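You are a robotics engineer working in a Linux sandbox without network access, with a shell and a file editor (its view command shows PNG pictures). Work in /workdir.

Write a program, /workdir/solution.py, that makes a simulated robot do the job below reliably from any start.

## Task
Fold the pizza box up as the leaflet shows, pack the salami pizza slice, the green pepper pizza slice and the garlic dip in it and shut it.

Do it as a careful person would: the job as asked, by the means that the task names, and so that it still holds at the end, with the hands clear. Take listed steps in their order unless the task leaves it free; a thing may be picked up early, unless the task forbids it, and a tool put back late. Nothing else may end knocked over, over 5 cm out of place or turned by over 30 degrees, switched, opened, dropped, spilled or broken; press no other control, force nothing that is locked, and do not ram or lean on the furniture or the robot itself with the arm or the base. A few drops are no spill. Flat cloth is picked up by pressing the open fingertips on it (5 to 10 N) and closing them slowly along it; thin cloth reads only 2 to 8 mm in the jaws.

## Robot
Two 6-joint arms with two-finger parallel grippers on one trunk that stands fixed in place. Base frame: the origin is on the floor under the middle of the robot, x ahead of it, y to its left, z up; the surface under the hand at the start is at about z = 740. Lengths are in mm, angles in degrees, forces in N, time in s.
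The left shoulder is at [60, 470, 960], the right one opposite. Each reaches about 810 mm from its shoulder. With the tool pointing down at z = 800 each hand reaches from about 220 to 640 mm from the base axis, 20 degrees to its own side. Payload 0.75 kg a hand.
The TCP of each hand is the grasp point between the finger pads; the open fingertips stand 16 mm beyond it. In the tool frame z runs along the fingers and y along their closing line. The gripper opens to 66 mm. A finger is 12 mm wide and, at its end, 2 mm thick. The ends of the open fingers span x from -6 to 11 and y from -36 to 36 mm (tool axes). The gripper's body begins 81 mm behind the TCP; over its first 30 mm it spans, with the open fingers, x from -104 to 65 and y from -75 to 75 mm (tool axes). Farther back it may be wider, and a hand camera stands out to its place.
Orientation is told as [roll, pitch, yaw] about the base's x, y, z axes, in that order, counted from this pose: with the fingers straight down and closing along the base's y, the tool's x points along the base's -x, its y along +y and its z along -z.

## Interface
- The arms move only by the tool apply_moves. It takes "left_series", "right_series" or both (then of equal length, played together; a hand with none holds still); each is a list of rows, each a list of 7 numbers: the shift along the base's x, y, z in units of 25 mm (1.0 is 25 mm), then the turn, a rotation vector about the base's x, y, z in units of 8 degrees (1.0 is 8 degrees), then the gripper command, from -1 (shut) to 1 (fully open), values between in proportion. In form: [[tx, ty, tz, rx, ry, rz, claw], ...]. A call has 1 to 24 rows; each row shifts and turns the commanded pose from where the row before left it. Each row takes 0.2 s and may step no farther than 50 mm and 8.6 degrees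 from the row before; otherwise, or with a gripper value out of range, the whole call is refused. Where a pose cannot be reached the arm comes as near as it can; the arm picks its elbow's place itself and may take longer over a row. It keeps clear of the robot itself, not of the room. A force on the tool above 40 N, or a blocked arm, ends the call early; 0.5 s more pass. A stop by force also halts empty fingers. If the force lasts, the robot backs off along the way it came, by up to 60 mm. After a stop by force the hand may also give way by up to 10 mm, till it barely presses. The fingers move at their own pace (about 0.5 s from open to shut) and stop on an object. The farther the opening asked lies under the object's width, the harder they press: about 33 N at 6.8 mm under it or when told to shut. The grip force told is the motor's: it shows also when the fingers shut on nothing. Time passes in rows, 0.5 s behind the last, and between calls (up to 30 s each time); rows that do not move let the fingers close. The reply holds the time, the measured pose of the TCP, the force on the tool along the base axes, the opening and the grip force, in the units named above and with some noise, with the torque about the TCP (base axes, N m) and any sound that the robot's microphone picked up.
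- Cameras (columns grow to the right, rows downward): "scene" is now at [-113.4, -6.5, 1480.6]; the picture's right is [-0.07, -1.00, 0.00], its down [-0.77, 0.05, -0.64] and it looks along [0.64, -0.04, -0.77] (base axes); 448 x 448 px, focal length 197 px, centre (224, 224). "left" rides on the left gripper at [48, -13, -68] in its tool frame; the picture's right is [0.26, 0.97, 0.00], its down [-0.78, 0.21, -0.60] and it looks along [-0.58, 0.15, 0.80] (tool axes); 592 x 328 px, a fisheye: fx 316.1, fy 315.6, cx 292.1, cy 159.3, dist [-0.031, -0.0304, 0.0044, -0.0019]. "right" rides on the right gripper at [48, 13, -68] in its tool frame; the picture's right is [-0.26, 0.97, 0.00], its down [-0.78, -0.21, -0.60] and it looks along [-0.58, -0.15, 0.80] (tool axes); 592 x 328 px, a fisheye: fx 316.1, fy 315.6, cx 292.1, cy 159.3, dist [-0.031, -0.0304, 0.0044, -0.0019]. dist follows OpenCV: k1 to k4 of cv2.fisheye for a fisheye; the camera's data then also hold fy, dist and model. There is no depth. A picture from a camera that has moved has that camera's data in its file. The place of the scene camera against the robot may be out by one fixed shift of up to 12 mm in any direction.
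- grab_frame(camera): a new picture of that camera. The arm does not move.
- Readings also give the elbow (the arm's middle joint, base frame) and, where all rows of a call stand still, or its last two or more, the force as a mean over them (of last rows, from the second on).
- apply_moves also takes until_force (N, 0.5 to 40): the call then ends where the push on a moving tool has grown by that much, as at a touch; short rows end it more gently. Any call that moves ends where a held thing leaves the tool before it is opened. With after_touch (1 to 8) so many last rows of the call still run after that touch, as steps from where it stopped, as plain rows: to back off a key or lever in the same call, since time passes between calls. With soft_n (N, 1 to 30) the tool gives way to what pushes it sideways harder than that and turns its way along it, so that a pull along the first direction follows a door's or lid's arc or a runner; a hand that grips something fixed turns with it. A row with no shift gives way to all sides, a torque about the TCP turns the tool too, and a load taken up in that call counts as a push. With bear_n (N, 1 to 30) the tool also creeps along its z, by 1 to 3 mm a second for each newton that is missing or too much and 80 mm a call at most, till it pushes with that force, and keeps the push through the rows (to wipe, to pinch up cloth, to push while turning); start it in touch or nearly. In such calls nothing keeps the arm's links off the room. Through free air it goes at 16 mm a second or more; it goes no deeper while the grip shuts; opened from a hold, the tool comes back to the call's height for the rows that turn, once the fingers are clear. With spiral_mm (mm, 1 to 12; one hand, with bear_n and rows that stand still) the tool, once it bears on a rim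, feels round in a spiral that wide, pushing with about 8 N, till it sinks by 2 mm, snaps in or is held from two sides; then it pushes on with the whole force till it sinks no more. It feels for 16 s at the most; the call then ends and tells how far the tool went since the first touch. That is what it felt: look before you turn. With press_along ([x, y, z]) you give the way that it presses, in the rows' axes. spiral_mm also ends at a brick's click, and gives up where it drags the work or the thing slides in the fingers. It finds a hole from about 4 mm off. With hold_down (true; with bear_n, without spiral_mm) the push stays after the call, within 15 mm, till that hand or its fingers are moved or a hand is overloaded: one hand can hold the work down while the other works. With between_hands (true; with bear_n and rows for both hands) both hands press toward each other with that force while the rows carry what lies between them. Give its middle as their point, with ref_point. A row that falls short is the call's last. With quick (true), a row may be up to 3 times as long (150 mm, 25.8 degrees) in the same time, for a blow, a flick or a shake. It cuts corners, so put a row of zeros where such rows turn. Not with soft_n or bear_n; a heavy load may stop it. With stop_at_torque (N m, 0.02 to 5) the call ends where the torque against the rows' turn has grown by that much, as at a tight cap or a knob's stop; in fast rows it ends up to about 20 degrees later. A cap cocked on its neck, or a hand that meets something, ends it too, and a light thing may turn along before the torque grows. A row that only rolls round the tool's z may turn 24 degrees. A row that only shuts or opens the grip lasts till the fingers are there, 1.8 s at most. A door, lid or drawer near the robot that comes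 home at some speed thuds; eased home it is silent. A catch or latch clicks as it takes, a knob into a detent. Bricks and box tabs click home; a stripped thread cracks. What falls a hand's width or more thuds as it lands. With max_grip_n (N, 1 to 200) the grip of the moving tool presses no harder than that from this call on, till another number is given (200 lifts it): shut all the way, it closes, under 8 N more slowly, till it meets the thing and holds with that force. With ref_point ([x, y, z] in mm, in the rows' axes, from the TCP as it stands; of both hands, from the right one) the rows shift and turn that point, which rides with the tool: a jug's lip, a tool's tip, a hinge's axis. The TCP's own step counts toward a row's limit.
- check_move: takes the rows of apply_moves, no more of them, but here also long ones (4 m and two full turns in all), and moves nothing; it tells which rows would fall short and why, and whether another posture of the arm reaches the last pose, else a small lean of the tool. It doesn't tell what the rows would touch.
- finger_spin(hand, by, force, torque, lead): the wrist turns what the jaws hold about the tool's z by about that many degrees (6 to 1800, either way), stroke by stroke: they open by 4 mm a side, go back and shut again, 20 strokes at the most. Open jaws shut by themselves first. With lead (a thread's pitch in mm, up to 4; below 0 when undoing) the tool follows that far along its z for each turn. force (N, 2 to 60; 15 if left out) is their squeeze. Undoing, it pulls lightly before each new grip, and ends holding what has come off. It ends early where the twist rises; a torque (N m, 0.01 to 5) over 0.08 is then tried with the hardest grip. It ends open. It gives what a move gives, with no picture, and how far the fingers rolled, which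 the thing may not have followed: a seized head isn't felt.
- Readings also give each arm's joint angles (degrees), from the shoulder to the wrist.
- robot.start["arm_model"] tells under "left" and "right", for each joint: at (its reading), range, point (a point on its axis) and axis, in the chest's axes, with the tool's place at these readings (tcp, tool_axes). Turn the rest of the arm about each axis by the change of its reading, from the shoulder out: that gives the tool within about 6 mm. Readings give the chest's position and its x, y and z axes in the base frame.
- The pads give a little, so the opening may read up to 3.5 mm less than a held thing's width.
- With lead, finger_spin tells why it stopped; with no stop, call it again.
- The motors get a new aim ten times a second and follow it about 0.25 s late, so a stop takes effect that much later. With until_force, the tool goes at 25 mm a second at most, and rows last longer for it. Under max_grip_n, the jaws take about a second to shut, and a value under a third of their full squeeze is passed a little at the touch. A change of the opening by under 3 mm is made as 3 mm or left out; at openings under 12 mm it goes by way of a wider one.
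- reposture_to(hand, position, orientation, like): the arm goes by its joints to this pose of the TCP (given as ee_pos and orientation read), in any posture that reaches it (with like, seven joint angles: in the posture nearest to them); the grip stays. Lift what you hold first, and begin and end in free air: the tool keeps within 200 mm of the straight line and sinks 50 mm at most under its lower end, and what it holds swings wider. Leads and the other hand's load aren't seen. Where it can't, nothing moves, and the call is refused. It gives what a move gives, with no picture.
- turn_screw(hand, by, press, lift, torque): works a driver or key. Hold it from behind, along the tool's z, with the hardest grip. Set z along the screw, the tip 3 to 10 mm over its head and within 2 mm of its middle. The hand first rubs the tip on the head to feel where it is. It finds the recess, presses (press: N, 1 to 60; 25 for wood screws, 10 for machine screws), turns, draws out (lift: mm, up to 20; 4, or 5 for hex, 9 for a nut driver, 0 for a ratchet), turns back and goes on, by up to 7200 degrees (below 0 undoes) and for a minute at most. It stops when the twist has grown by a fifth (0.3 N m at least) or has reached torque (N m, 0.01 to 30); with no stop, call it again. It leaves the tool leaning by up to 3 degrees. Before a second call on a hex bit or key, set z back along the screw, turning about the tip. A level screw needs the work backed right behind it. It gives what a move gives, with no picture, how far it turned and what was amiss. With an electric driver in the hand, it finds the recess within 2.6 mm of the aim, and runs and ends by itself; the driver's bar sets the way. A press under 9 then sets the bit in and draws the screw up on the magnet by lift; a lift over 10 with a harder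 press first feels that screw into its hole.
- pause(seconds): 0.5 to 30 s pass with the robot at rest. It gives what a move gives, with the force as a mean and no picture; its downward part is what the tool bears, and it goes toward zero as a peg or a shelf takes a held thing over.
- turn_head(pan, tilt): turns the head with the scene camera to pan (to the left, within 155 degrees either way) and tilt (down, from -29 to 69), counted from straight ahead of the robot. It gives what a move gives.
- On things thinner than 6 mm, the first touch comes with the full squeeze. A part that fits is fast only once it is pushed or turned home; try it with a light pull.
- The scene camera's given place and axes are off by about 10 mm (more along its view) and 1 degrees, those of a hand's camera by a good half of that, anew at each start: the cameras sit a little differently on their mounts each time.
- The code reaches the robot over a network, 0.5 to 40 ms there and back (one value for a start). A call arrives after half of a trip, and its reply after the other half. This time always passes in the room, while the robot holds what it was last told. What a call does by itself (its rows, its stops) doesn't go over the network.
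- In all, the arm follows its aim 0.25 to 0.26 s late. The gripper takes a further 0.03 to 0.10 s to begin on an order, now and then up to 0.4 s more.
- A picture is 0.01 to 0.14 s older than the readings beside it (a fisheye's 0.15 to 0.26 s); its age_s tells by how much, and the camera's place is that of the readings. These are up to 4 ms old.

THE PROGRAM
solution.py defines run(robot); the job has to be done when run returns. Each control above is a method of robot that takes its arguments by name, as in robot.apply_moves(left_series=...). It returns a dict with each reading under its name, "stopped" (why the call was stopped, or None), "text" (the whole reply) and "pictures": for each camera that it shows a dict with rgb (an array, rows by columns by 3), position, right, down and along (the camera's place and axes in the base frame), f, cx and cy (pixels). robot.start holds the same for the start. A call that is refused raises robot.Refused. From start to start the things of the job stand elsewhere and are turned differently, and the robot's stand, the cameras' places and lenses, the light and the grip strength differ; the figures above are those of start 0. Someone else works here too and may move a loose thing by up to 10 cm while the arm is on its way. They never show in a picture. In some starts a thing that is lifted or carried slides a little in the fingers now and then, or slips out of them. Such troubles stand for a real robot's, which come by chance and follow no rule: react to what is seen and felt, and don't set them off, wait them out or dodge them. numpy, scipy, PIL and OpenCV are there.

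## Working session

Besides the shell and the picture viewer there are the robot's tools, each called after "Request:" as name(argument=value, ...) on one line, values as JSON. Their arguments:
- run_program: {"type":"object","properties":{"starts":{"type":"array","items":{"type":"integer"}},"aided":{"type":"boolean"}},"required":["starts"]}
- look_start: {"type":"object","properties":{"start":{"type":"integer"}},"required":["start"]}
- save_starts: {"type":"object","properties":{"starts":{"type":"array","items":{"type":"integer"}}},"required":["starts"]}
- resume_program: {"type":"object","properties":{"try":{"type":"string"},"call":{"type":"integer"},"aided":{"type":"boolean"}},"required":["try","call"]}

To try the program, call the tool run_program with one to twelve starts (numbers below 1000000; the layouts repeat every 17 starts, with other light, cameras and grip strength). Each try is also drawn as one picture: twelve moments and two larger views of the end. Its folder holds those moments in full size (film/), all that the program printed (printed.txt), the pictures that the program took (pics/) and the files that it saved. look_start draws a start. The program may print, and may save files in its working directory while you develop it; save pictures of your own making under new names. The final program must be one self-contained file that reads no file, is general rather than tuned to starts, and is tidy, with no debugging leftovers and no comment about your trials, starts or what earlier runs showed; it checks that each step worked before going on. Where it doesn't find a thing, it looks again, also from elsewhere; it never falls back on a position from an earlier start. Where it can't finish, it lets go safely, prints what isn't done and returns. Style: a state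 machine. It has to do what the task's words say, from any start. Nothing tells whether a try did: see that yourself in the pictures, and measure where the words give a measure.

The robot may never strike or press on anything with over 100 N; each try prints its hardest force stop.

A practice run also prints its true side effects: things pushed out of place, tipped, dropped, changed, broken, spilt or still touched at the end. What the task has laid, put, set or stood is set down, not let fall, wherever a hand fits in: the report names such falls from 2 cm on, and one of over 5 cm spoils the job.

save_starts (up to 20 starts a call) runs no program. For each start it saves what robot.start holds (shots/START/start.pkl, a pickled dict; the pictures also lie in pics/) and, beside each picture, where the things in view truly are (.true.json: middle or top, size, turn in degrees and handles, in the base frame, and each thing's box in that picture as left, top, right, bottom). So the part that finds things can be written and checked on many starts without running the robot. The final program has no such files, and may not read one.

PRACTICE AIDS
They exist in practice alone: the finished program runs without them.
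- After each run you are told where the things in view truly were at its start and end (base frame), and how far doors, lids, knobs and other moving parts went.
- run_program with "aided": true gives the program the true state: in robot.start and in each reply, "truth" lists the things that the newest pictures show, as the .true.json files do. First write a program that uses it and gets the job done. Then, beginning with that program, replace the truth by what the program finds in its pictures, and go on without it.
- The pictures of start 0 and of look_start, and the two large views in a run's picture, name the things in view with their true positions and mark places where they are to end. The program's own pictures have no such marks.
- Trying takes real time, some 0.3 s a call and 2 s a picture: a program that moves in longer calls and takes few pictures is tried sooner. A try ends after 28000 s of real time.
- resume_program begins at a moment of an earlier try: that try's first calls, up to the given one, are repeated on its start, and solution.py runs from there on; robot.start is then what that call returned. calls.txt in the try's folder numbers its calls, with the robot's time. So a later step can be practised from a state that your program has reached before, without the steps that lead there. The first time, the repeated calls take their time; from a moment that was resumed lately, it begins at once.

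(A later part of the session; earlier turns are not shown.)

View /tmp/a.png

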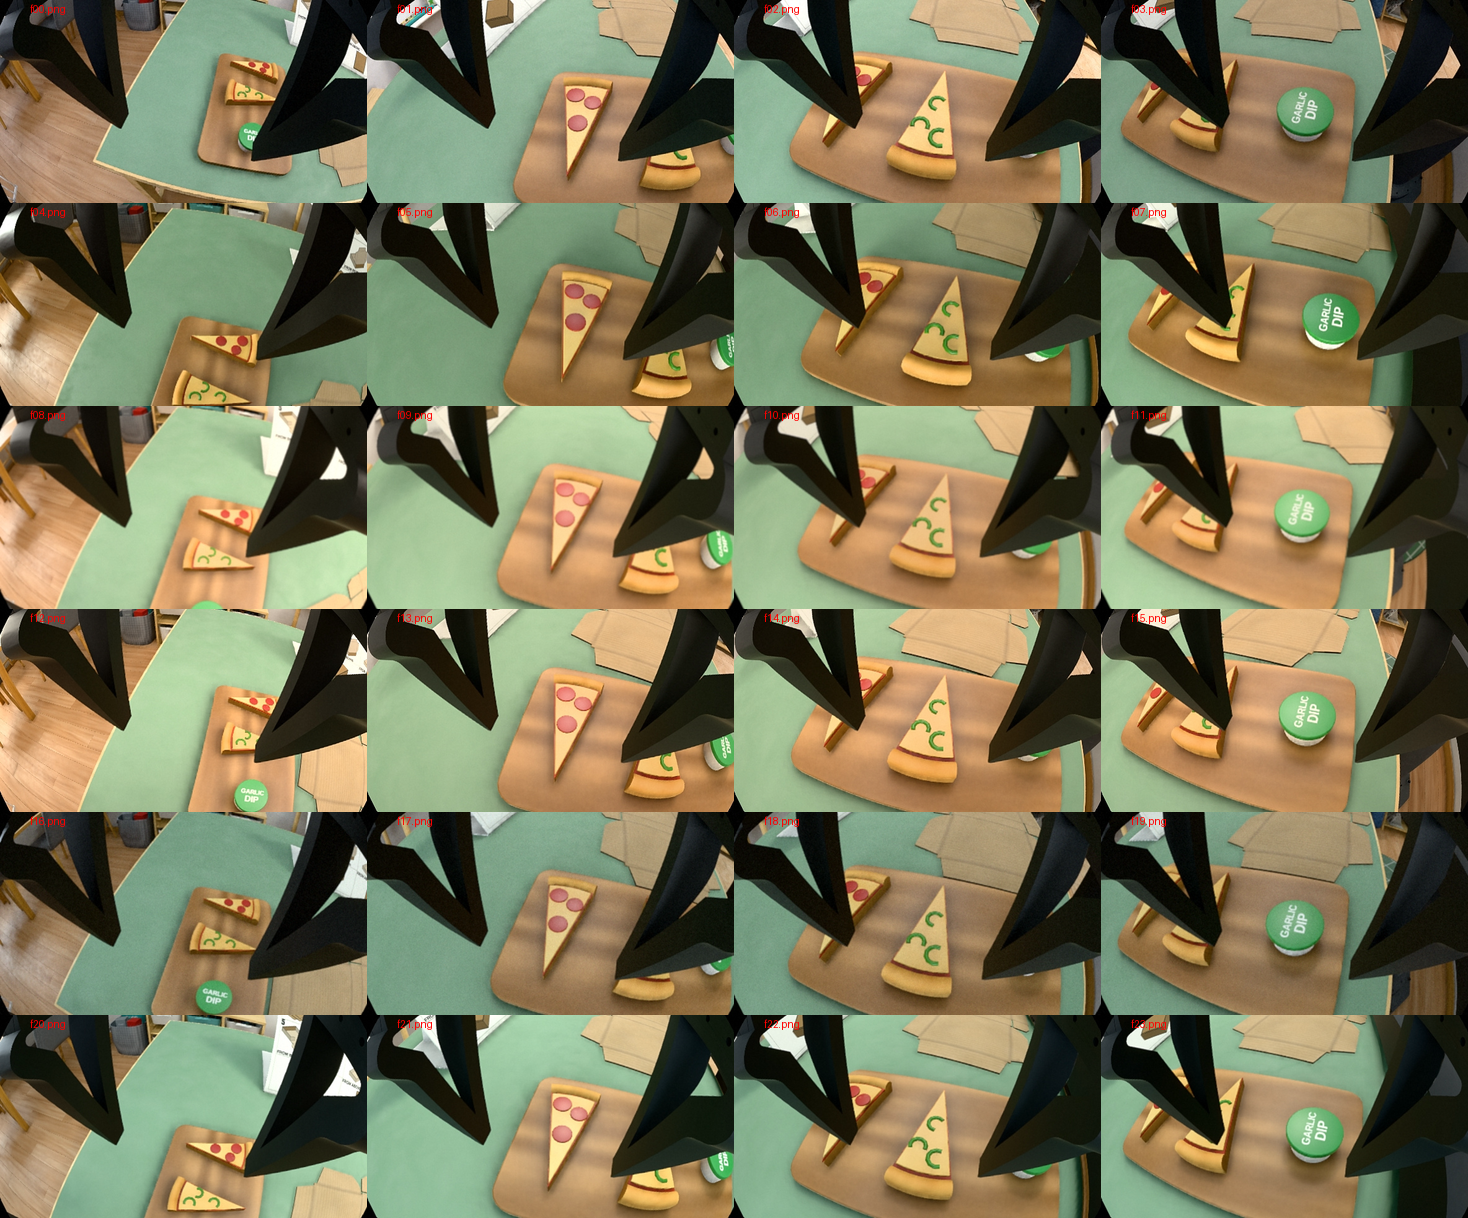

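```bash
cd /workdir && ls && wc -l src/*.py && cat src/a_geom.py src/b_box.py
```

```text
__pycache__
dev
pics
runs
shots
solution.py
src
start0
  162 src/a_geom.py
   80 src/b_box.py
  290 src/c_est.py
  191 src/d_hand.py
  187 src/e_flap.py
  233 src/f_tray.py
   74 src/g_lid.py
  119 src/h_room.py
  346 src/j_job.py
 1682 total
import collections
import copy
import itertools
import math

import cv2
import numpy as np
from scipy.ndimage import map_coordinates
from scipy.optimize import least_squares

# ---------------------------------------------------------------- geometry

TABLE = 740.0
UP = np.array([0.0, 0.0, 1.0])
DOWNWARD = np.diag([-1.0, 1.0, -1.0])


def vec(*values):
    return np.array(values, float)


def norm(v):
    return float(np.linalg.norm(v))


def unit(v):
    return v / (np.linalg.norm(v, axis=-1, keepdims=True) + 1e-12)


def cos(degrees):
    return math.cos(math.radians(degrees))


def sin(degrees):
    return math.sin(math.radians(degrees))


def wrap(degrees):
    return (degrees + 180.0) % 360.0 - 180.0


def rot(v):
    """Rotation matrix of a rotation vector in degrees."""
    return cv2.Rodrigues(np.radians(np.asarray(v, float)))[0]


def rotvec(R):
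    return np.degrees(cv2.Rodrigues(np.ascontiguousarray(R))[0].ravel())


def rot_z(a):
    c, s = cos(a), sin(a)
    return np.array([[c, -s, 0], [s, c, 0], [0, 0, 1.0]])


def rot_y(a):
    c, s = cos(a), sin(a)
    return np.array([[c, 0, s], [0, 1.0, 0], [-s, 0, c]])


def from_rpy(o):
    return rot_z(o[2]) @ rot_y(o[1]) @ rot([o[0], 0, 0]) @ DOWNWARD


class View:
    """A picture with the place and the lens of its camera."""

    def __init__(self, pic):
        self.rgb = pic['rgb']
        self.height, self.width = self.rgb.shape[:2]
        self.focal = vec(pic['f'], pic.get('fy', pic['f']))
        self.centre = vec(pic['cx'], pic['cy'])
        self.dist = pic['dist'] if pic.get('model') == 'fisheye' else None
        self.place = np.array(pic['position'], float)
        self.axes = np.array([pic['right'], pic['down'], pic['along']], float)
        self.colour = cv2.GaussianBlur(self.rgb.astype(np.float32), (0, 0), 0.8)
        red, green = self.colour[..., 0], self.colour[..., 1]
        self.warmth = (red - green) / (red + green + 10)
        self.light = self.colour.max(2)

    def bend(self, t):
        k, t2 = self.dist, t * t
        return t * (1 + t2 * (k[0] + t2 * (k[1] + t2 * (k[2] + t2 * k[3]))))

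    def project(self, points):
        c = (np.asarray(points, float) - self.place) @ self.axes.T
        if self.dist is None:
            scale = 1 / np.maximum(c[..., 2], 1e-3)
        else:
            r = np.hypot(c[..., 0], c[..., 1]) + 1e-9
            scale = self.bend(np.minimum(np.arctan2(r, c[..., 2]), 1.35)) / r
        return self.centre + self.focal * c[..., :2] * scale[..., None]

    def rays(self, pixels):
        xy = (np.asarray(pixels, float) - self.centre) / self.focal
        r = np.linalg.norm(xy, axis=-1, keepdims=True) + 1e-9
        if self.dist is None:
            t = np.arctan(r)
        else:
            t = r.copy()
            for _ in range(12):
                t = np.minimum(t + r - self.bend(t), 1.35)
        return np.concatenate([np.sin(t) * xy / r, np.cos(t)], -1) @ self.axes

    def on_level(self, pixels, z):
        d = self.rays(pixels)
        return self.place + d * ((z - self.place[2]) / np.minimum(d[..., 2:], -1e-3))

    def shows(self, pixels, margin=3):
        x, y = pixels[..., 0], pixels[..., 1]
        return (x > margin) & (x < self.width - margin) & (y > margin) & (y < self.height - margin)


def sample(image, pixels):
    return map_coordinates(image, [pixels[..., 1] - 0.5, pixels[..., 0] - 0.5], order=1, mode='constant')


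# ---------------------------------------------------------------- arm kinematics

SIDE = {'left': 1.0, 'right': -1.0}
JOINT_LOW = vec(-170, -100, 6, -170, -100, -170)
JOINT_HIGH = vec(170, 68, 172, 170, 122, 170)


def shoulder(hand):
    return vec(60, 470 * SIDE[hand], 960)


def links(hand, q):
    """Elbow, wrist, TCP and tool axes at six joint angles."""
    m = -SIDE[hand]
    R = rot_z(m * q[0]) @ rot_y(q[1])
    elbow = shoulder(hand) + R @ vec(60, 0, 300)
    R = R @ rot_y(q[2])
    wrist = elbow + 300 * R[:, 2]
    R = R @ rot_z(m * q[3]) @ rot_y(q[4]) @ rot_z(m * q[5])
    return elbow, wrist, wrist + 199.8 * R[:, 2], R


def forward(hand, q):
    return links(hand, q)[2:]


def inverse(hand, p, R, like=(0, 0, 90, 0, 90, 0)):
    """Joint angles for a pose of the TCP, or None beyond the arm's length."""
    m, upper, lower = -SIDE[hand], math.hypot(60, 300), 300.0
    w = p - 199.8 * R[:, 2] - shoulder(hand)
    d = norm(w)
    if not 60 < d < upper + lower:
        return None
    bend = math.acos((d * d - upper ** 2 - lower ** 2) / (2 * upper * lower))
    lean = math.atan2(math.hypot(w[0], w[1]), w[2]) - math.atan2(lower * math.sin(bend), upper + lower * math.cos(bend))
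    kink = math.atan2(60, 300)
    waist, a1, a2 = np.degrees([math.atan2(w[1], w[0]), lean - kink, bend + kink])
    M = (rot_z(waist) @ rot_y(a1 + a2)).T @ R
    a3, a4, a5 = np.degrees([math.atan2(M[1, 2], M[0, 2]), math.acos(min(1, max(-1, M[2, 2]))),
                             math.atan2(M[2, 1], -M[2, 0])])
    options = [wrap(vec(m * waist, a1, a2, m * (a3 + flip), sign * a4, m * (a5 + flip)))
               for flip, sign in ((0, 1), (180, -1))]
    return min(options, key=lambda q: abs(q[3] - like[3]) + 0.5 * abs(q[4] - like[4]))


# ---------------------------------------------------------------- the box

def rectangle(half_width, v0, v1):
    return [(-half_width, v0), (half_width, v0), (half_width, v1), (-half_width, v1)]


def blank_layout():
    """Panels of the flat blank: parent, a point of the crease, the way out from it, and the outline.

    The box frame has its origin in the middle of the base, v toward the lid and u to the far side.
    """
    panels = {'base': (None, (0, 0), (0, 0), rectangle(86.5, -91.5, 91.5)),
              'front': ('base', (0, -91.5), (0, -1), rectangle(88, -140.5, -91.5)),
              'top': ('front', (0, -140.5), (0, -1), rectangle(84, -147.5, -140.5)),
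              'inner': ('top', (0, -147.5), (0, -1), rectangle(84, -195.5, -147.5)),
              'back': ('base', (0, 91.5), (0, 1), rectangle(88, 91.5, 140.5)),
              'lid': ('back', (0, 140.5), (0, 1), rectangle(82, 140.5, 313.6)),
              'flap': ('lid', (0, 313.6), (0, 1), [(-77, 313.6), (77, 313.6), (65, 353.6), (-65, 353.6)])}
    for s, tag in ((1, '+'), (-1, '-')):
        def mirrored(points):
            return [(s * u, v) for u, v in points][::s]
        panels['side' + tag] = ('base', (s * 86.5, 0), (s, 0),
                                mirrored([(86.5, -88.3), (135.5, -88.3), (135.5, 88.3), (86.5, 88.3)]))
        panels['front ear' + tag] = ('side' + tag, (0, -88.3), (0, -1),
                                     mirrored([(90, -147.5), (124, -147.5), (134, -128), (134, -88.3), (90, -88.3)]))
        panels['back ear' + tag] = ('side' + tag, (0, 88.3), (0, 1),
                                    mirrored([(90, 88.3), (134, 88.3), (134, 125), (124, 143.5), (90, 143.5)]))
        panels['wing' + tag] = ('lid', (s * 82, 0), (s, 0),
                                mirrored([(82, 146), (100, 155), (113, 171), (122, 190), (122, 290), (82, 306)]))
    return panels


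PANELS = blank_layout()
CREASES = [name for name in PANELS if name != 'base']
HALF_CARD = 1.5


def outline_samples(spacing=6.0):
    points, normals, owners = [], [], []
    for index, (_, _, _, outline) in enumerate(PANELS.values()):
        corners = np.array(outline, float)
        for a, b in zip(corners, np.roll(corners, -1, 0)):
            along, count = unit(b - a), int(norm(b - a) / spacing)
            for k in range(count):
                points.append(np.r_[a + (b - a) * (k + 1) / (count + 1), 0])
                normals.append([along[1], -along[0], 0])
                owners.append(index)
    return np.array(points), np.array(normals), np.array(owners)


EDGE_POINTS, EDGE_NORMALS, EDGE_OWNERS = outline_samples()


def panel_frames(pose, angles):
    """Rotation and origin that carry each panel from the flat blank to where it is."""
    frames = {'base': (rot_z(pose[2]), vec(pose[0], pose[1], pose[3] + HALF_CARD))}
    for name, angle in zip(CREASES, angles):
        parent, point, out, _ = PANELS[name]
        R, origin = frames[parent]
        fold, point = rot(vec(out[1], -out[0], 0) * angle), vec(*point, 0)
        frames[name] = (R @ fold, origin + R @ (point - fold @ point))
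    return np.array([frames[n][0] for n in PANELS]), np.array([frames[n][1] for n in PANELS])


def card_depths(frames, place, rays, grow=0.0):
    """How far along each ray each panel is met; infinite where the ray misses it."""
    depths = np.full((len(PANELS), len(rays)), np.inf)
    for k, (R, origin, panel) in enumerate(zip(*frames, PANELS.values())):
        start, d = (place - origin) @ R, rays @ R
        corners = np.array(panel[3], float)
        along = unit(np.roll(corners, -1, 0) - corners)
        normals = np.c_[along[:, 1], -along[:, 0]]
        for level in (-HALF_CARD, 0, HALF_CARD):
            t = (level - start[2]) / np.where(abs(d[:, 2]) < 1e-6, 1e-6, d[:, 2])
            at = start[:2] + d[:, :2] * t[:, None]
            hit = ((at @ normals.T - (corners * normals).sum(1)).max(1) < grow) & (t > 0)
            depths[k, hit] = np.minimum(depths[k, hit], t[hit])
    return depths
```

```bash
cd /workdir && cat src/c_est.py
```

```text
# ---------------------------------------------------------------- where the hands and the box are

TIP = vec(2.6, 0, 16)
MOUNTS = {hand: (vec(48.5, -12.6 * s, -67.6),
                 np.array([[0.256 * s, 0.967, 0], [-0.776, 0.2055 * s, -0.596], [-0.576, 0.153 * s, 0.803]]))
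          for hand, s in SIDE.items()}


def finger_edges(opening):
    """Points on the fingers' silhouette, the edges' directions there, and a point inside each finger."""
    points, directions, inside = [], [], []
    for s in (1, -1):
        w = s * opening / 2
        for start, way, steps in ((vec(-2.3, w, 16), vec(-0.356, 0.1 * s, -1), np.arange(2, 40, 2.0)),
                                  (vec(7.6, w + 1.89 * s, 16), vec(0.202, 0.442 * s, -1), np.arange(2, 20, 1.0)),
                                  (vec(-2.3, w, 16), vec(1, 0, 0), np.arange(1.5, 9, 0.7))):
            points += [start + step * way for step in steps]
            directions += [way] * len(steps)
            inside += [vec(4, w + 2 * s, 5)] * len(steps)
    return np.array(points), np.array(directions), np.array(inside)


def image_normals(view, points, directions, inside):
    at = view.project(points)
    along = unit(view.project(points + 0.1 * directions) - at)
    normals = np.c_[along[:, 1], -along[:, 0]]
    return at, normals * np.sign(((at - view.project(inside)) * normals).sum(1))[:, None]


def mount_from_fingers(hand, view, opening):
    """Place and axes of a hand's camera in the tool frame, from the dark fingers in its picture."""
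    place, axes = MOUNTS[hand]
    u, _, vt = np.linalg.svd(axes)
    points, directions, inside = finger_edges(opening)

    def mounted(x):
        view.place, view.axes = place + x[:3], u @ vt @ rot(x[3:]).T
        return view

    _, normals = image_normals(mounted(np.zeros(6)), points, directions, inside)
    shifts = np.stack(np.meshgrid(*[np.arange(-16.5, 17, 1.5)] * 3), -1).reshape(-1, 3)
    at = view.project(points[None] - shifts[:, None])
    soft = cv2.GaussianBlur(np.minimum(view.light, 130), (0, 0), 2.5)
    contrast = (sample(soft, at + 3 * normals) - sample(soft, at - 3 * normals)) * view.shows(at, 5)
    x = np.r_[shifts[contrast.mean(1).argmax()], 0, 0, 0]
    for reach in (6, 4, 2):
        at, normals = image_normals(mounted(x), points, directions, inside)
        steps = np.arange(-reach - 1, reach + 1.01, 0.25)
        line = sample(view.light, at[:, None] + normals[:, None] * steps[:, None])
        rise = line[:, 8:] - line[:, :-8]
        found = (rise.max(1) > 15) & view.shows(at, reach + 2)
        edge = at + normals * steps[4:-4][rise.argmax(1)][:, None]
        x = least_squares(lambda y: np.r_[((mounted(y).project(points) - edge) * normals).sum(1) * found,
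                                          y[:3] / 10, y[3:]], x, loss='cauchy', f_scale=0.7).x
    return mounted(x).place, view.axes


class Belief:
    """A Kalman filter over the arms' joint errors, the camera mounts, the box's pose and its creases."""

    OFFSETS = {'left': slice(0, 6), 'right': slice(18, 24)}
    SLACK = {'left': slice(6, 12), 'right': slice(24, 30)}
    MOUNT = {'left': slice(12, 18), 'right': slice(30, 36)}
    POSE, ANGLES = slice(36, 40), slice(40, 54)
    SLACK_SPREAD = vec(0.15, 0.15, 0.2, 0.35, 0.45, 0.25)

    def __init__(self):
        self.x = np.zeros(54)
        self.x[39] = TABLE
        self.cov = np.diag(np.r_[np.zeros(36), 1, 1, 1, 1.5, np.full(14, 0.1)] ** 2)
        self.mounts, self.last_joints = {}, {}
        for hand in SIDE:
            q = inverse(hand, vec(400, 200 * SIDE[hand], 800), DOWNWARD)
            J = np.array([forward(hand, q + d)[0] - forward(hand, q)[0] for d in np.eye(6)]).T
            prior = np.diag(vec(2.5, 1.5, 2, 5, 3, 5) ** -2) + J.T @ J / 7.0 ** 2
            self.cov[self.OFFSETS[hand], self.OFFSETS[hand]] = np.linalg.inv(prior)
            self.cov[self.SLACK[hand], self.SLACK[hand]] = np.diag(self.SLACK_SPREAD ** 2)
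            self.cov[self.MOUNT[hand], self.MOUNT[hand]] = np.diag(vec(0.4, 0.4, 2.0, 0.5, 0.5, 0.5) ** 2)

    def joint_error(self, hand, x=None):
        x = self.x if x is None else x
        return x[self.OFFSETS[hand]] + x[self.SLACK[hand]]

    def aim_camera(self, view, hand, q, x):
        p, R = forward(hand, q + self.joint_error(hand, x))
        place, axes = self.mounts[hand]
        shift, swing = x[self.MOUNT[hand]][:3], rot(x[self.MOUNT[hand]][3:])
        place = TIP + swing @ (place - TIP) + vec(shift[0], shift[1], 0) + shift[2] * unit(place - TIP)
        view.place, view.axes = p + R @ place, axes @ swing.T @ R.T

    def frames(self, x=None):
        x = self.x if x is None else x
        return panel_frames(x[self.POSE], x[self.ANGLES])

    def direction(self, local):
        return rot_z(self.x[38]) @ local

    def place(self, local):
        return self.x[[36, 37, 39]] + self.direction(local)

    def local(self, point):
        return (point - self.x[[36, 37, 39]]) @ rot_z(self.x[38])

    def panel(self, name, **changes):
        """Rotation and origin of a panel, with some creases at other angles than they have."""
        angles = [changes.get(crease, self.angle(crease)) for crease in CREASES]
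        turns, origins = panel_frames(self.x[self.POSE], angles)
        k = list(PANELS).index(name)
        return turns[k], origins[k]

    def edge_points(self):
        turns, origins = self.frames()
        return np.einsum('nij,nj->ni', turns[EDGE_OWNERS], EDGE_POINTS) + origins[EDGE_OWNERS]

    def angle(self, crease):
        return self.x[40 + CREASES.index(crease)]

    def spread(self, crease):
        k = 40 + CREASES.index(crease)
        return math.sqrt(self.cov[k, k])

    def assume(self, index, value, spread):
        self.x[index] = value
        self.cov[index, :] = self.cov[:, index] = 0
        self.cov[index, index] = spread ** 2

    def expect(self, crease, angle, spread):
        self.assume(40 + CREASES.index(crease), angle, spread)

    def loosen(self, mm, degrees):
        self.cov[[36, 37, 38], [36, 37, 38]] += vec(mm, mm, degrees) ** 2

    def forget_slack(self, hand, q):
        """The play in the gears settles anew as the joints turn."""
        keep = math.exp(-norm(q - self.last_joints.get(hand, q)) / 25 - 0.05)
        part = self.SLACK[hand]
        self.x[part] *= keep
        self.cov[part, :] *= keep
        self.cov[:, part] *= keep
        self.cov[part, part] += np.diag(self.SLACK_SPREAD ** 2) * (1 - keep ** 2)
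        self.last_joints[hand] = q

    def silhouette(self, view, x):
        """The outline samples that should show against the table: owners, points on the panels, pixels, normals."""
        turns, origins = frames = self.frames(x)
        R = turns[EDGE_OWNERS]
        points = np.einsum('nij,nj->ni', R, EDGE_POINTS) + origins[EDGE_OWNERS]
        outward = np.einsum('nij,nj->ni', R, EDGE_NORMALS)
        at, normals = image_normals(view, points, np.cross(outward, R[:, :, 2]), points - outward)
        face = np.sign(((view.project(points + R[:, :, 2]) - at) * normals).sum(1)) * HALF_CARD
        at = view.project(points + R[:, :, 2] * face[:, None])
        keep = view.shows(at, -60) & (unit(points - view.place) @ view.axes[2] > 0.3)
        for gap in (1.5, 5):
            rays = view.rays(at + gap * normals)
            keep &= np.isinf(card_depths(frames, view.place, rays).min(0)) & (rays[:, 2] < -0.05)
        return EDGE_OWNERS[keep], (EDGE_POINTS + UP * face[:, None])[keep], at[keep], normals[keep]

    def linearise(self, view, hand, q, x, basis):
        """The silhouette at x, and how its pixels move along each column of the basis."""
        self.aim_camera(view, hand, q, x)
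        owners, local, at, normals = self.silhouette(view, x)
        motion = np.zeros((len(at), 2, basis.shape[1]))
        for k, column in enumerate(basis.T):
            y = x + 0.01 * column
            self.aim_camera(view, hand, q, y)
            turns, origins = self.frames(y)
            motion[:, :, k] = (view.project(np.einsum('nij,nj->ni', turns[owners], local) + origins[owners]) - at) * 100
        self.aim_camera(view, hand, q, x)
        return at, normals, motion

    def observe(self, view, hand, q, card, room):
        """Fit the card's outline to a hand's picture."""
        values, vectors = np.linalg.eigh(self.cov)
        root = vectors * np.sqrt(np.maximum(values, 1e-12))
        z = self.search(view, hand, q, root, card)
        for reach in (12, 7, 4, 3):
            at, normals, motion = self.linearise(view, hand, q, self.x + root @ z, root)
            found, miss, telling = find_edges(view, card, at, normals, reach)
            J = np.einsum('ni,nik->nk', normals, motion)[found]
            step = np.zeros(len(z))
            for _ in range(6):
                weight = 0.35 / (1 + ((miss[found] - J @ step) / (reach / 3)) ** 2) / (reach / 3) ** 2
                information = np.eye(len(z)) + J.T @ (J * weight[:, None])
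                step = np.linalg.solve(information, J.T @ (weight * miss[found]) - z)
            z = z + step
        agree = np.zeros(len(at), bool)
        agree[found] = abs(miss[found] - J @ step) < 1.8
        telling &= room.bare(view.on_level(at, TABLE))
        fit = Fit(self.x + root @ z, root @ np.linalg.inv(information) @ root.T, agree, telling, norm(z))
        self.aim_camera(view, hand, q, fit.x)
        return fit

    def search(self, view, hand, q, root, card):
        """Coarse search of the whole prior for the state that puts card inside the outline and table outside."""
        random = np.random.default_rng(0)
        z, spread = np.zeros(len(root)), np.eye(len(root))
        for _ in range(4):
            at, normals, motion = self.linearise(view, hand, q, self.x + root @ z, root)
            if len(at) < 10:
                break
            at, normals, motion, start = at[::2], normals[::2], motion[::2], z
            for _ in range(3):
                steps = random.standard_normal((400, len(z))) @ spread.T + z - start
                moved = at + np.einsum('nik,mk->mni', motion, steps)
                blur = float(np.clip(np.median(((moved - at) * normals).sum(2).std(0)) / 2, 2, 14))
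                soft = cv2.GaussianBlur(card, (0, 0), blur)
                score = (sample(soft, moved - blur * normals) - sample(soft, moved + blur * normals)).sum(1)
                best = steps[np.argsort(0.5 * ((steps + start) ** 2).sum(1) - score)[:40]]
                z = start + best.mean(0)
                spread = np.linalg.cholesky(0.8 * np.cov(best.T) + 0.25 * spread @ spread.T)
        return z

    def accept(self, fit):
        self.x, self.cov = fit.x, fit.cov

    def explain(self, view, hand, q, guesses, room):
        """The best fit to a picture; where the box does not fit at its place, it is sought farther off."""
        self.forget_slack(hand, q)
        card, fits = card_mask(view) * room.backdrop(view), []
        for mm in (2, 10, 30):
            fits.append(self.best_guess(view, hand, q, card, room, guesses, mm))
            fits[-1].score -= 8 * mm
            best = max(fits, key=lambda fit: fit.score)
            if best.count >= 15 and best.share > 0.9 and best.surprise < 2.2:
                break
        return best

    def best_guess(self, view, hand, q, card, room, guesses, mm):
        """The best fit, starting from each guess in turn; a guess gives creases an angle and a spread."""
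        fits = []
        for guess in guesses:
            trial = self.variant()
            trial.loosen(mm, mm / 3)
            for crease, (angle, spread) in guess.items():
                trial.expect(crease, angle, spread)
            fit = trial.observe(view, hand, q, card, room)
            fit.score += float((card * shadow(view.project, trial.frames(fit.x), card.shape)).sum()) + (0 if fits else 150)
            fits.append(fit)
        return max(fits, key=lambda fit: fit.score)

    def variant(self, pose=None):
        """A copy, with the box at another place and yaw if these are given."""
        other = copy.copy(self)
        other.x, other.cov = self.x.copy(), self.cov.copy()
        if pose is not None:
            other.x[36:39] = pose
        return other


class Fit:
    """The outcome of laying the box's outline over one picture."""

    def __init__(self, x, cov, agree, telling, surprise):
        self.x, self.cov, self.surprise = x, cov, surprise
        self.count, doubts = int(agree.sum()), int((telling & ~agree).sum())
        self.share = self.count / max(1, self.count + doubts)
        self.score = 60 * (self.count - doubts) - 20 * surprise ** 2


def card_mask(view):
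    """+1 on brown card, -1 on the green table, 0 where the picture is too dark or neither."""
    mask = np.clip((view.warmth + 0.01) / 0.05, -1, 1)
    return (mask * np.clip((view.light - 55) / 25, 0, 1)).astype(np.float32)


def shadow(project, frames, shape):
    """Which pixels of a picture the card covers."""
    image = np.zeros(shape, np.uint8)
    for k, (R, origin) in enumerate(zip(*frames)):
        for level in (-HALF_CARD, HALF_CARD):
            pixels = project((EDGE_POINTS[EDGE_OWNERS == k] + level * UP) @ R.T + origin) - 0.5
            cv2.fillPoly(image, [np.round(pixels.clip(-2000, 2000) * 8).astype(np.int32)], 1, shift=3)
    return image


def find_edges(view, card, at, normals, reach):
    """Along each normal: whether card gives way to table, how far off, and whether the picture could tell."""
    steps = np.arange(-reach - 2, reach + 2.1, 0.5)
    line = at[:, None] + normals[:, None] * steps[:, None]
    warmth, kind = sample(view.warmth, line), sample(card, line)
    drop = warmth[:, 2:-6] - warmth[:, 6:-2]
    drop[(kind[:, :-8] < 0.2) | (kind[:, 8:] > -0.2)] = 0
    best = drop.argmax(1)
    near = np.clip(best[:, None] + np.arange(-2, 3), 0, drop.shape[1] - 1)
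    weight = np.take_along_axis(drop, near, 1).clip(0) ** 2 + 1e-12
    miss = (steps[4:-4][near] * weight).sum(1) / weight.sum(1)
    seen = view.shows(at)
    return (drop.max(1) > 0.03) & seen, miss, seen & (abs(kind[:, [0, -1]]).min(1) > 0.5)
```

```bash
cd /workdir && cat src/d_hand.py src/e_flap.py
```

```text
# ---------------------------------------------------------------- moving a hand

PLAY = vec(0.26, 0.65, 0.4, 0.15, 0.2, 0.25)
STIFFNESS = vec(72, 290, 225, 115, 125, 30)
UNBORNE = vec(13.1, 4.6, 2.6)
NO_FORCE = np.zeros(3)


class Trouble(Exception):
    """A step did not go as it should."""


class Hand:
    """One arm. Moves are asked for where things truly are; joint errors, sag and play are made up for."""

    def __init__(self, robot, belief, name):
        self.robot, self.belief, self.name = robot, belief, name
        self.reply, self.queue, self.clicks = robot.start, [], 0
        self.width = self.opening()
        self.restart()

    def restart(self):
        q = self.joints()
        self.told = q + self.give(q, TIP, NO_FORCE)
        self.rest = self.told.copy()
        self.aim, self.force, self.at, self.queue = self.pose(), NO_FORCE, TIP, []

    def reading(self, what):
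        return self.reply[self.name + '_' + what]

    def opening(self):
        return self.reading('opening')

    def joints(self):
        rough = np.array(self.reading('joint angles'), float)[[0, 1, 3, 4, 5, 6]]
        q = inverse(self.name, np.array(self.reading('ee_pos'), float), from_rpy(self.reading('orientation')), rough)
        return q if q is not None and abs(q - rough).max() < 1 else rough

    def pose(self):
        return forward(self.name, self.joints() + self.belief.joint_error(self.name))

    def point(self, at=None):
        p, R = self.pose()
        return p + R @ (self.at if at is None else at)

    def goal(self, at=None):
        return self.aim[0] + self.aim[1] @ (self.at if at is None else at)

    def solve(self, p, R):
        q = inverse(self.name, p, R, self.told)
        if q is None or (q < JOINT_LOW).any() or (q > JOINT_HIGH).any():
            raise Trouble('the %s hand cannot reach %s' % (self.name, p.round()))
        return q

    def margins(self, poses):
        """How many degrees the joints have kept from their limits up to each pose; negative once they cannot follow."""
        least, last = 40.0, None
        for point, R in poses:
            p = point - R @ TIP
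            q = inverse(self.name, p, R, (0, 0, 90, 0, 90, 0) if last is None else last)
            if q is None or (last is not None and abs(q - last).max() > 100):
                yield -50.0
                return
            least, last = min(least, *(q - JOINT_LOW), *(JOINT_HIGH - q), q[2] - 16, q[4] - 12, (p[0] - 250) / 2), q
            yield least

    def ease(self, poses):
        return min(self.margins(poses))

    def homeward(self, point):
        return unit((shoulder(self.name) - point) * vec(1, 1, 0))

    def vantage(self, point, heading):
        """A pose of the fingertips at a point, from which the camera looks roughly along a level direction."""
        yaw, axis = math.degrees(math.atan2(heading[1], heading[0])), np.cross(UP, self.homeward(point))
        poses = [(point, rot(axis * lean) @ rot_z(yaw + turn) @ DOWNWARD)
                 for turn in (0, -25, 25, -50, 50) for lean in (0, 10, 20, 30, 40)]
        return max(poses, key=lambda pose: min(10, self.ease([pose])))

    def give(self, q, at, force):
        """How far the soft joints must be commanded past q to bear the arm and to push with this force."""
        def work(joints):
            elbow, wrist, p, R = links(self.name, joints)
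            return ((p + R @ at) @ force + UNBORNE @ vec(elbow[2], wrist[2], p[2])) / 1000
        torque = (np.array([work(q + 0.1 * d) for d in np.eye(6)]) - work(q)) / math.radians(0.1)
        return np.degrees(torque / STIFFNESS)

    def add_row(self, q, width, force):
        self.aim, self.width, self.force = forward(self.name, q), width, force
        want = q - self.belief.joint_error(self.name) + self.give(q, self.at, force)
        change = want - self.rest
        told = np.where(abs(change) > 0.04, want + PLAY * np.sign(change), self.told)
        told[2] = max(told[2], 13.0)
        (p0, R0), (p1, R1) = forward(self.name, self.told), forward(self.name, told)
        self.told, self.rest = told, np.clip(self.rest, told - PLAY, told + PLAY)
        row = np.r_[(p1 - p0) / 25, rotvec(R1 @ R0.T) / 8]
        parts = int(max(norm(row[:3]) / 1.95, norm(row[3:]) / 1.06)) + 1
        self.queue += [[float(v) for v in row / parts] + [float(np.clip(width / 33 - 1, -1, 1))]] * parts

    def move(self, point=None, R=None, at=None, width=None, force=NO_FORCE, rows=1, step=30.0, turn=6.0):
        """Queue a straight move of the tool point `at`."""
        self.at = self.at if at is None else at
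        start, R0, width0, force0 = self.goal(), self.aim[1], self.width, self.force
        way = np.zeros(3) if point is None else point - start
        swing = np.zeros(3) if R is None else rotvec(R @ R0.T)
        width = width0 if width is None else width
        rows = max(rows, math.ceil(norm(way) / step), math.ceil(norm(swing) / turn))
        for t in np.arange(1, rows + 1) / rows:
            Rt = rot(swing * t) @ R0
            self.add_row(self.solve(start + way * t - Rt @ self.at, Rt), width0 + (width - width0) * t,
                         force0 + (force - force0) * t)
        return self

    def swing(self, point, R, at=TIP, width=None):
        """Queue a move that is straight in the joints, but does not sag between its ends."""
        self.at, floor = at, min(self.goal(TIP)[2], (point + R @ (TIP - at))[2])
        q0, q1 = self.solve(*self.aim), self.solve(point - R @ at, R)
        (p0, R0), (p1, R1) = self.aim, forward(self.name, q1)
        rows = math.ceil(max(norm(p1 - p0) / 38, norm(rotvec(R1 @ R0.T)) / 7, abs(q1 - q0).max() / 8, 1))
        for t in np.arange(1, rows + 1) / rows:
            q = q0 + (q1 - q0) * t
            p, R = forward(self.name, q)
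            sag = floor - (p + R @ TIP)[2]
            raised = inverse(self.name, p + sag * UP, R, q) if sag > 3 and q[4] > 20 else None
            self.add_row(q if raised is None else raised, self.width if width is None else width, NO_FORCE)
        return self

    def travel(self, point, R, at=TIP, width=None, height=75.0):
        """Queue a way to this pose that first rises to a height over the table and comes down from above."""
        level = max(TABLE + height, self.belief.edge_points()[:, 2].max() + 20)
        if self.goal(TIP)[2] < level - 2:
            self.move(np.r_[self.goal(TIP)[:2], level], at=TIP)
        self.swing(np.r_[point[:2], max(point[2], level)], R, at, width)
        return self.move(point) if point[2] < level else self

    def run(self, free=False, **options):
        """Play the queued rows. `free` says that they end clear of everything, so the drift can be measured."""
        rows, self.queue = self.queue, []
        for k in range(0, len(rows), 24):
            try:
                self.reply = self.robot.apply_moves(**{self.name + '_series': rows[k:k + 24]}, **options)
            except self.robot.Refused as refusal:
                self.restart()
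                raise Trouble(str(refusal))
            self.clicks += self.reply['text'].count('click')
            if self.reply['stopped']:
                self.restart()
                raise Trouble(self.reply['stopped'])
            if 'out of reach' in self.reply['text']:
                self.restart()
                raise Trouble('the %s hand fell short' % self.name)
        if free:
            q = self.joints()
            drift = q + self.give(q, TIP, NO_FORCE) - self.rest
            self.told, self.rest = self.told + drift, self.rest + drift
        return self

    def attempt(self, **options):
        """Like run, for moves whose outcome is looked at afterwards; a stop only ends them early."""
        try:
            self.run(**options)
        except Trouble:
            return False
        return True

    def wait(self, seconds):
        self.reply = self.robot.pause(seconds=seconds)

    def settle(self, within=2.0):
        """Finish a move in free air close to its goal."""
        self.run()
        for _ in range(3):
            miss = norm(self.point() - self.goal())
            if miss < within:
                break
            self.run(free=True).move().run()
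            if miss > 6 and norm(self.point() - self.goal()) > 0.8 * miss:
                self.restart()
                raise Trouble('the %s hand is held up' % self.name)
        return self

    def picture(self):
        self.queue += [[0.0] * 6 + [float(np.clip(self.width / 33 - 1, -1, 1))]]
        self.run()
        view = View(self.robot.grab_frame(camera=self.name)['pictures'][self.name])
        if self.name not in self.belief.mounts:
            self.belief.mounts[self.name] = mount_from_fingers(self.name, view, self.opening())
        self.belief.aim_camera(view, self.name, self.joints(), self.belief.x)
        return view




# ---------------------------------------------------------------- folding a flap whose parent lies on the table

CARD_GRIP = 24
EDGE_GRIP = 16
MOST_TILT = 42
PIN_FORCE = 24


def fingertip(width, side):
    return vec(2.6, side * width / 2, 16)


class Flap:
    """The moves of one hand on one flap. Places are given outward from the crease and up from the table."""

    SHAPES = {'side+': ((86.5, 0), 49), 'side-': ((-86.5, 0), 49),
              'wing+': ((82, 240), 40), 'wing-': ((-82, 240), 40), 'flap': ((0, 313.6), 40)}

    def __init__(self, belief, hand, name):
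        self.belief, self.hand, self.name = belief, hand, name
        self.lever = 23
        self.out = vec(*PANELS[name][2], 0)
        self.axis = np.cross(self.out, UP)
        middle, self.length = self.SHAPES[name]
        self.middle = vec(*middle, 0)
        camera = self.axis * (1 if belief.direction(self.axis) @ hand.homeward(self.place(0, 0)) > 0 else -1)
        self.upright = np.column_stack([camera, np.cross(camera, UP), -UP])
        self.outer = float(np.sign(self.upright[:, 1] @ self.out))

    def angle(self):
        return self.belief.angle(self.name)

    def place(self, out, up):
        return self.belief.place(self.middle + self.out * out + UP * up)

    def along(self, angle, distance, off=0.0):
        """A point of the flap at this angle; `off` is counted toward its outer face."""
        return self.place(distance * cos(angle) + off * sin(angle), HALF_CARD + distance * sin(angle) - off * cos(angle))

    def tilted(self, inward):
        return self.belief.direction(rot(self.axis * inward) @ self.upright)

    def push(self, down, inward=0.0):
        return -down * UP - inward * self.belief.direction(self.out)

    def edge(self, angle):
        return vec(self.length * cos(angle) + HALF_CARD * sin(angle),
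                   HALF_CARD + self.length * sin(angle) - HALF_CARD * cos(angle))

    def hover(self, out=15):
        return self.place(out, 80), self.tilted(0)

    def ease(self):
        return self.hand.ease([(self.place(-70, 10), self.tilted(-4)), self.hover(), (self.place(self.length - 26, 3), self.tilted(-6))]
                              + [(self.place(out, tilt / 2), self.tilted(tilt))
                                 for out, tilt in ((15, 12), (10, 22), (5, 30), (0, 36), (0, MOST_TILT), (-25, MOST_TILT))])

    def crack(self):
        """The outer finger bears on the flat flap's edge and rolls it up round the inner fingertip."""
        hand, length, width = self.hand, self.length, 65
        outer, inside = fingertip(width, self.outer), width - length
        hand.move(self.place(length + 6, 7), self.tilted(-6), at=outer, width=width).settle()
        hand.move(self.place(length + 5, 0), force=self.push(2), rows=2)
        for down in (2, -4, -10):
            hand.move(self.place(length, 0), force=self.push(down, 9), rows=3).run()
            self.note('edge')
            gap = (hand.point() - hand.goal()) @ self.belief.direction(self.out)
            if gap < 2:
                break
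        slid = min(gap, 0)
        self.middle = self.middle + slid * self.out
        hand.move(self.place(length, 0), self.tilted(-4), force=self.push(10, 8))
        hand.move(R=self.tilted(-2.6), force=self.push(22, 7), rows=2).run()
        self.note('pinch')
        for angle in (4, 8, 13, 19, 26, 33, 40, 46, 52, 58, 64, 70):
            span = self.edge(angle) + vec(inside, -3)
            tilt = math.degrees(math.atan2(span[1], span[0]))
            if tilt < MOST_TILT + 2:
                hand.move(self.place(-inside, 3), self.tilted(tilt), at=fingertip(norm(span), -self.outer),
                          width=norm(span) - 6 - tilt / 12, force=self.push(PIN_FORCE, 6))
                if angle in (8, 19):
                    hand.attempt(max_grip_n=EDGE_GRIP)
                    self.note('t%.0f' % tilt)
        hand.attempt(max_grip_n=EDGE_GRIP)
        self.note('top')
        self.middle = self.middle - slid * self.out
        self.let_go(MOST_TILT)

    def let_go(self, tilt):
        hand, width = self.hand, self.hand.opening()
        pin = hand.point(fingertip(width, -self.outer))
        for k in (1, 2, 3, 4):
            wide = width + (66 - width) * k / 4
            hand.move(pin + max(0, k - 2) * 3 * UP, self.tilted(tilt * (1 - k / 4)), at=fingertip(wide, -self.outer),
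                      width=wide, force=self.push(max(0, 15 - 5 * k)), turn=8)
        hand.move(hand.goal() + 55 * UP).attempt()

    def pinch_raised(self):
        """The inner fingertip pins the card, then the outer finger closes on the flap's raised edge."""
        hand, (out, up) = self.hand, self.edge(self.angle())
        inside, clear = min(62 - out + 0.1 * up, self.length + 3), min(59 - max(out, 0), self.length + 3)
        pin, width = fingertip(66, -self.outer), inside + out - 0.1 * up
        hand.move(self.place(-clear, up + 10), self.tilted(-1), at=pin, width=66).settle()
        hand.move(self.place(-clear, 9)).move(self.place(-inside, 8)).settle()
        hand.move(self.place(-inside, 2), force=self.push(3), rows=2).move(force=self.push(3))
        hand.move(self.place(-inside, 3), force=self.push(PIN_FORCE - 2), rows=2)
        hand.move(self.place(-inside, 3), at=fingertip(width, -self.outer), width=width - (5 if up < 35 else 2),
                  force=self.push(PIN_FORCE, 4), rows=3)
        hand.run(max_grip_n=EDGE_GRIP)
        return inside

    def path(self, inside, start, end):
        """Angles of the flap, with the tilt and the opening that bring it there while the inner tip stays put."""
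        first, steps = max(0.0, self.edge(start)[1] - 3), []
        for angle in np.arange(start + 1, end + 1):
            height = min(first, max(self.length - self.lever, first - 0.45 * (angle - start)))
            span = self.edge(angle) + vec(inside, -3)
            tilt = math.degrees(math.atan2(span[1], span[0]) - math.asin(min(1, height / norm(span))))
            tilt = float(np.clip(tilt, 0, MOST_TILT))
            width = span @ vec(cos(tilt), sin(tilt)) - 0.1 * height
            if angle > 90 + tilt or (steps and steps[-1][0] > 90 + steps[-1][1]):
                span = self.edge(angle) - height * vec(cos(angle), sin(angle)) + vec(inside, -3)
                tilt, width = math.degrees(math.atan2(span[1], span[0])), norm(span)
                if tilt > MOST_TILT or (self.edge(angle) + vec(inside, -3)) @ vec(cos(tilt), sin(tilt)) < 1:
                    break
            steps.append((angle, tilt, width))
            if tilt >= MOST_TILT and angle - tilt < 40:
                break
        return steps

    def sweep(self, end):
        """Pin the card with the inner fingertip and bend the flap with the outer finger, toward this angle."""
        hand, start = self.hand, self.angle()
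        inside = self.pinch_raised()
        self.note('pinch')
        pin = self.place(-inside, 3)
        steps, last = self.path(inside, start, end), (start, 0, hand.opening())
        grip = EDGE_GRIP if start < 50 else CARD_GRIP
        for step in steps:
            angle, tilt, width = step
            if step is steps[-1] or abs(tilt - last[1]) > 5 or last[2] - width > 3.5 or angle - last[0] > 9:
                wedged = float(np.clip((55 - angle + tilt) / 13, 0, 1))
                hand.move(pin, self.tilted(tilt), at=fingertip(width - 1, -self.outer),
                          width=max(0, width - 4 - 12 * wedged) if width > 16 else 0,
                          force=self.push(PIN_FORCE, 3 + 3 * wedged))
                last = step
                if tilt >= MOST_TILT and len(hand.queue) >= 3 and step is not steps[-1]:
                    if not hand.attempt(max_grip_n=grip) or hand.opening() > width + 3:
                        break
                    grip = CARD_GRIP
        if hand.queue:
            hand.attempt(max_grip_n=grip)
        self.note('top%.0f/%.0f/%.0f' % last)
        self.let_go(last[1])

    def press_over(self, end, hold):
        """While the other hand holds the card, the outer fingertip bends the standing flap over to this angle."""
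        hand, start, lever = self.hand, self.angle(), self.length - 9
        tip = fingertip(66, self.outer)

        def lean_on(angle, force):
            hand.move(self.along(angle, lever, HALF_CARD), force=self.push(2 - force * cos(angle), force * sin(angle)))

        clear = self.edge(start)[0] + 9
        hand.move(self.place(clear, self.length + 15), self.tilted(-4), at=tip, width=66).settle()
        hand.move(self.place(clear, lever * sin(start))).settle()
        for angle in np.linspace(start, end, int((end - start) / 7) + 2):
            force = min(6.0, (angle - start) / 9) + np.clip((angle - 130) / 3, 0, 6)
            lean_on(angle, force)
        hand.attempt()
        self.note('over')
        for _ in range(4):
            point = self.belief.local(hand.point()) - self.middle
            short = end + 2 - math.degrees(math.atan2(point[2] - HALF_CARD, point @ self.out)) % 360
            if short < 2 or force > 18:
                break
            force += min(5.0, short / 4 + 1)
            lean_on(end, force)
            hand.move(force=hand.force).attempt()
            self.note('more')
        hand.wait(hold)
        self.note('held')
        for angle in np.linspace(end, 85, 5)[1:]:
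            hand.move(self.along(angle, lever, HALF_CARD))
        hand.move(self.place(15, lever)).move(self.place(15, self.length + 25)).attempt()
```

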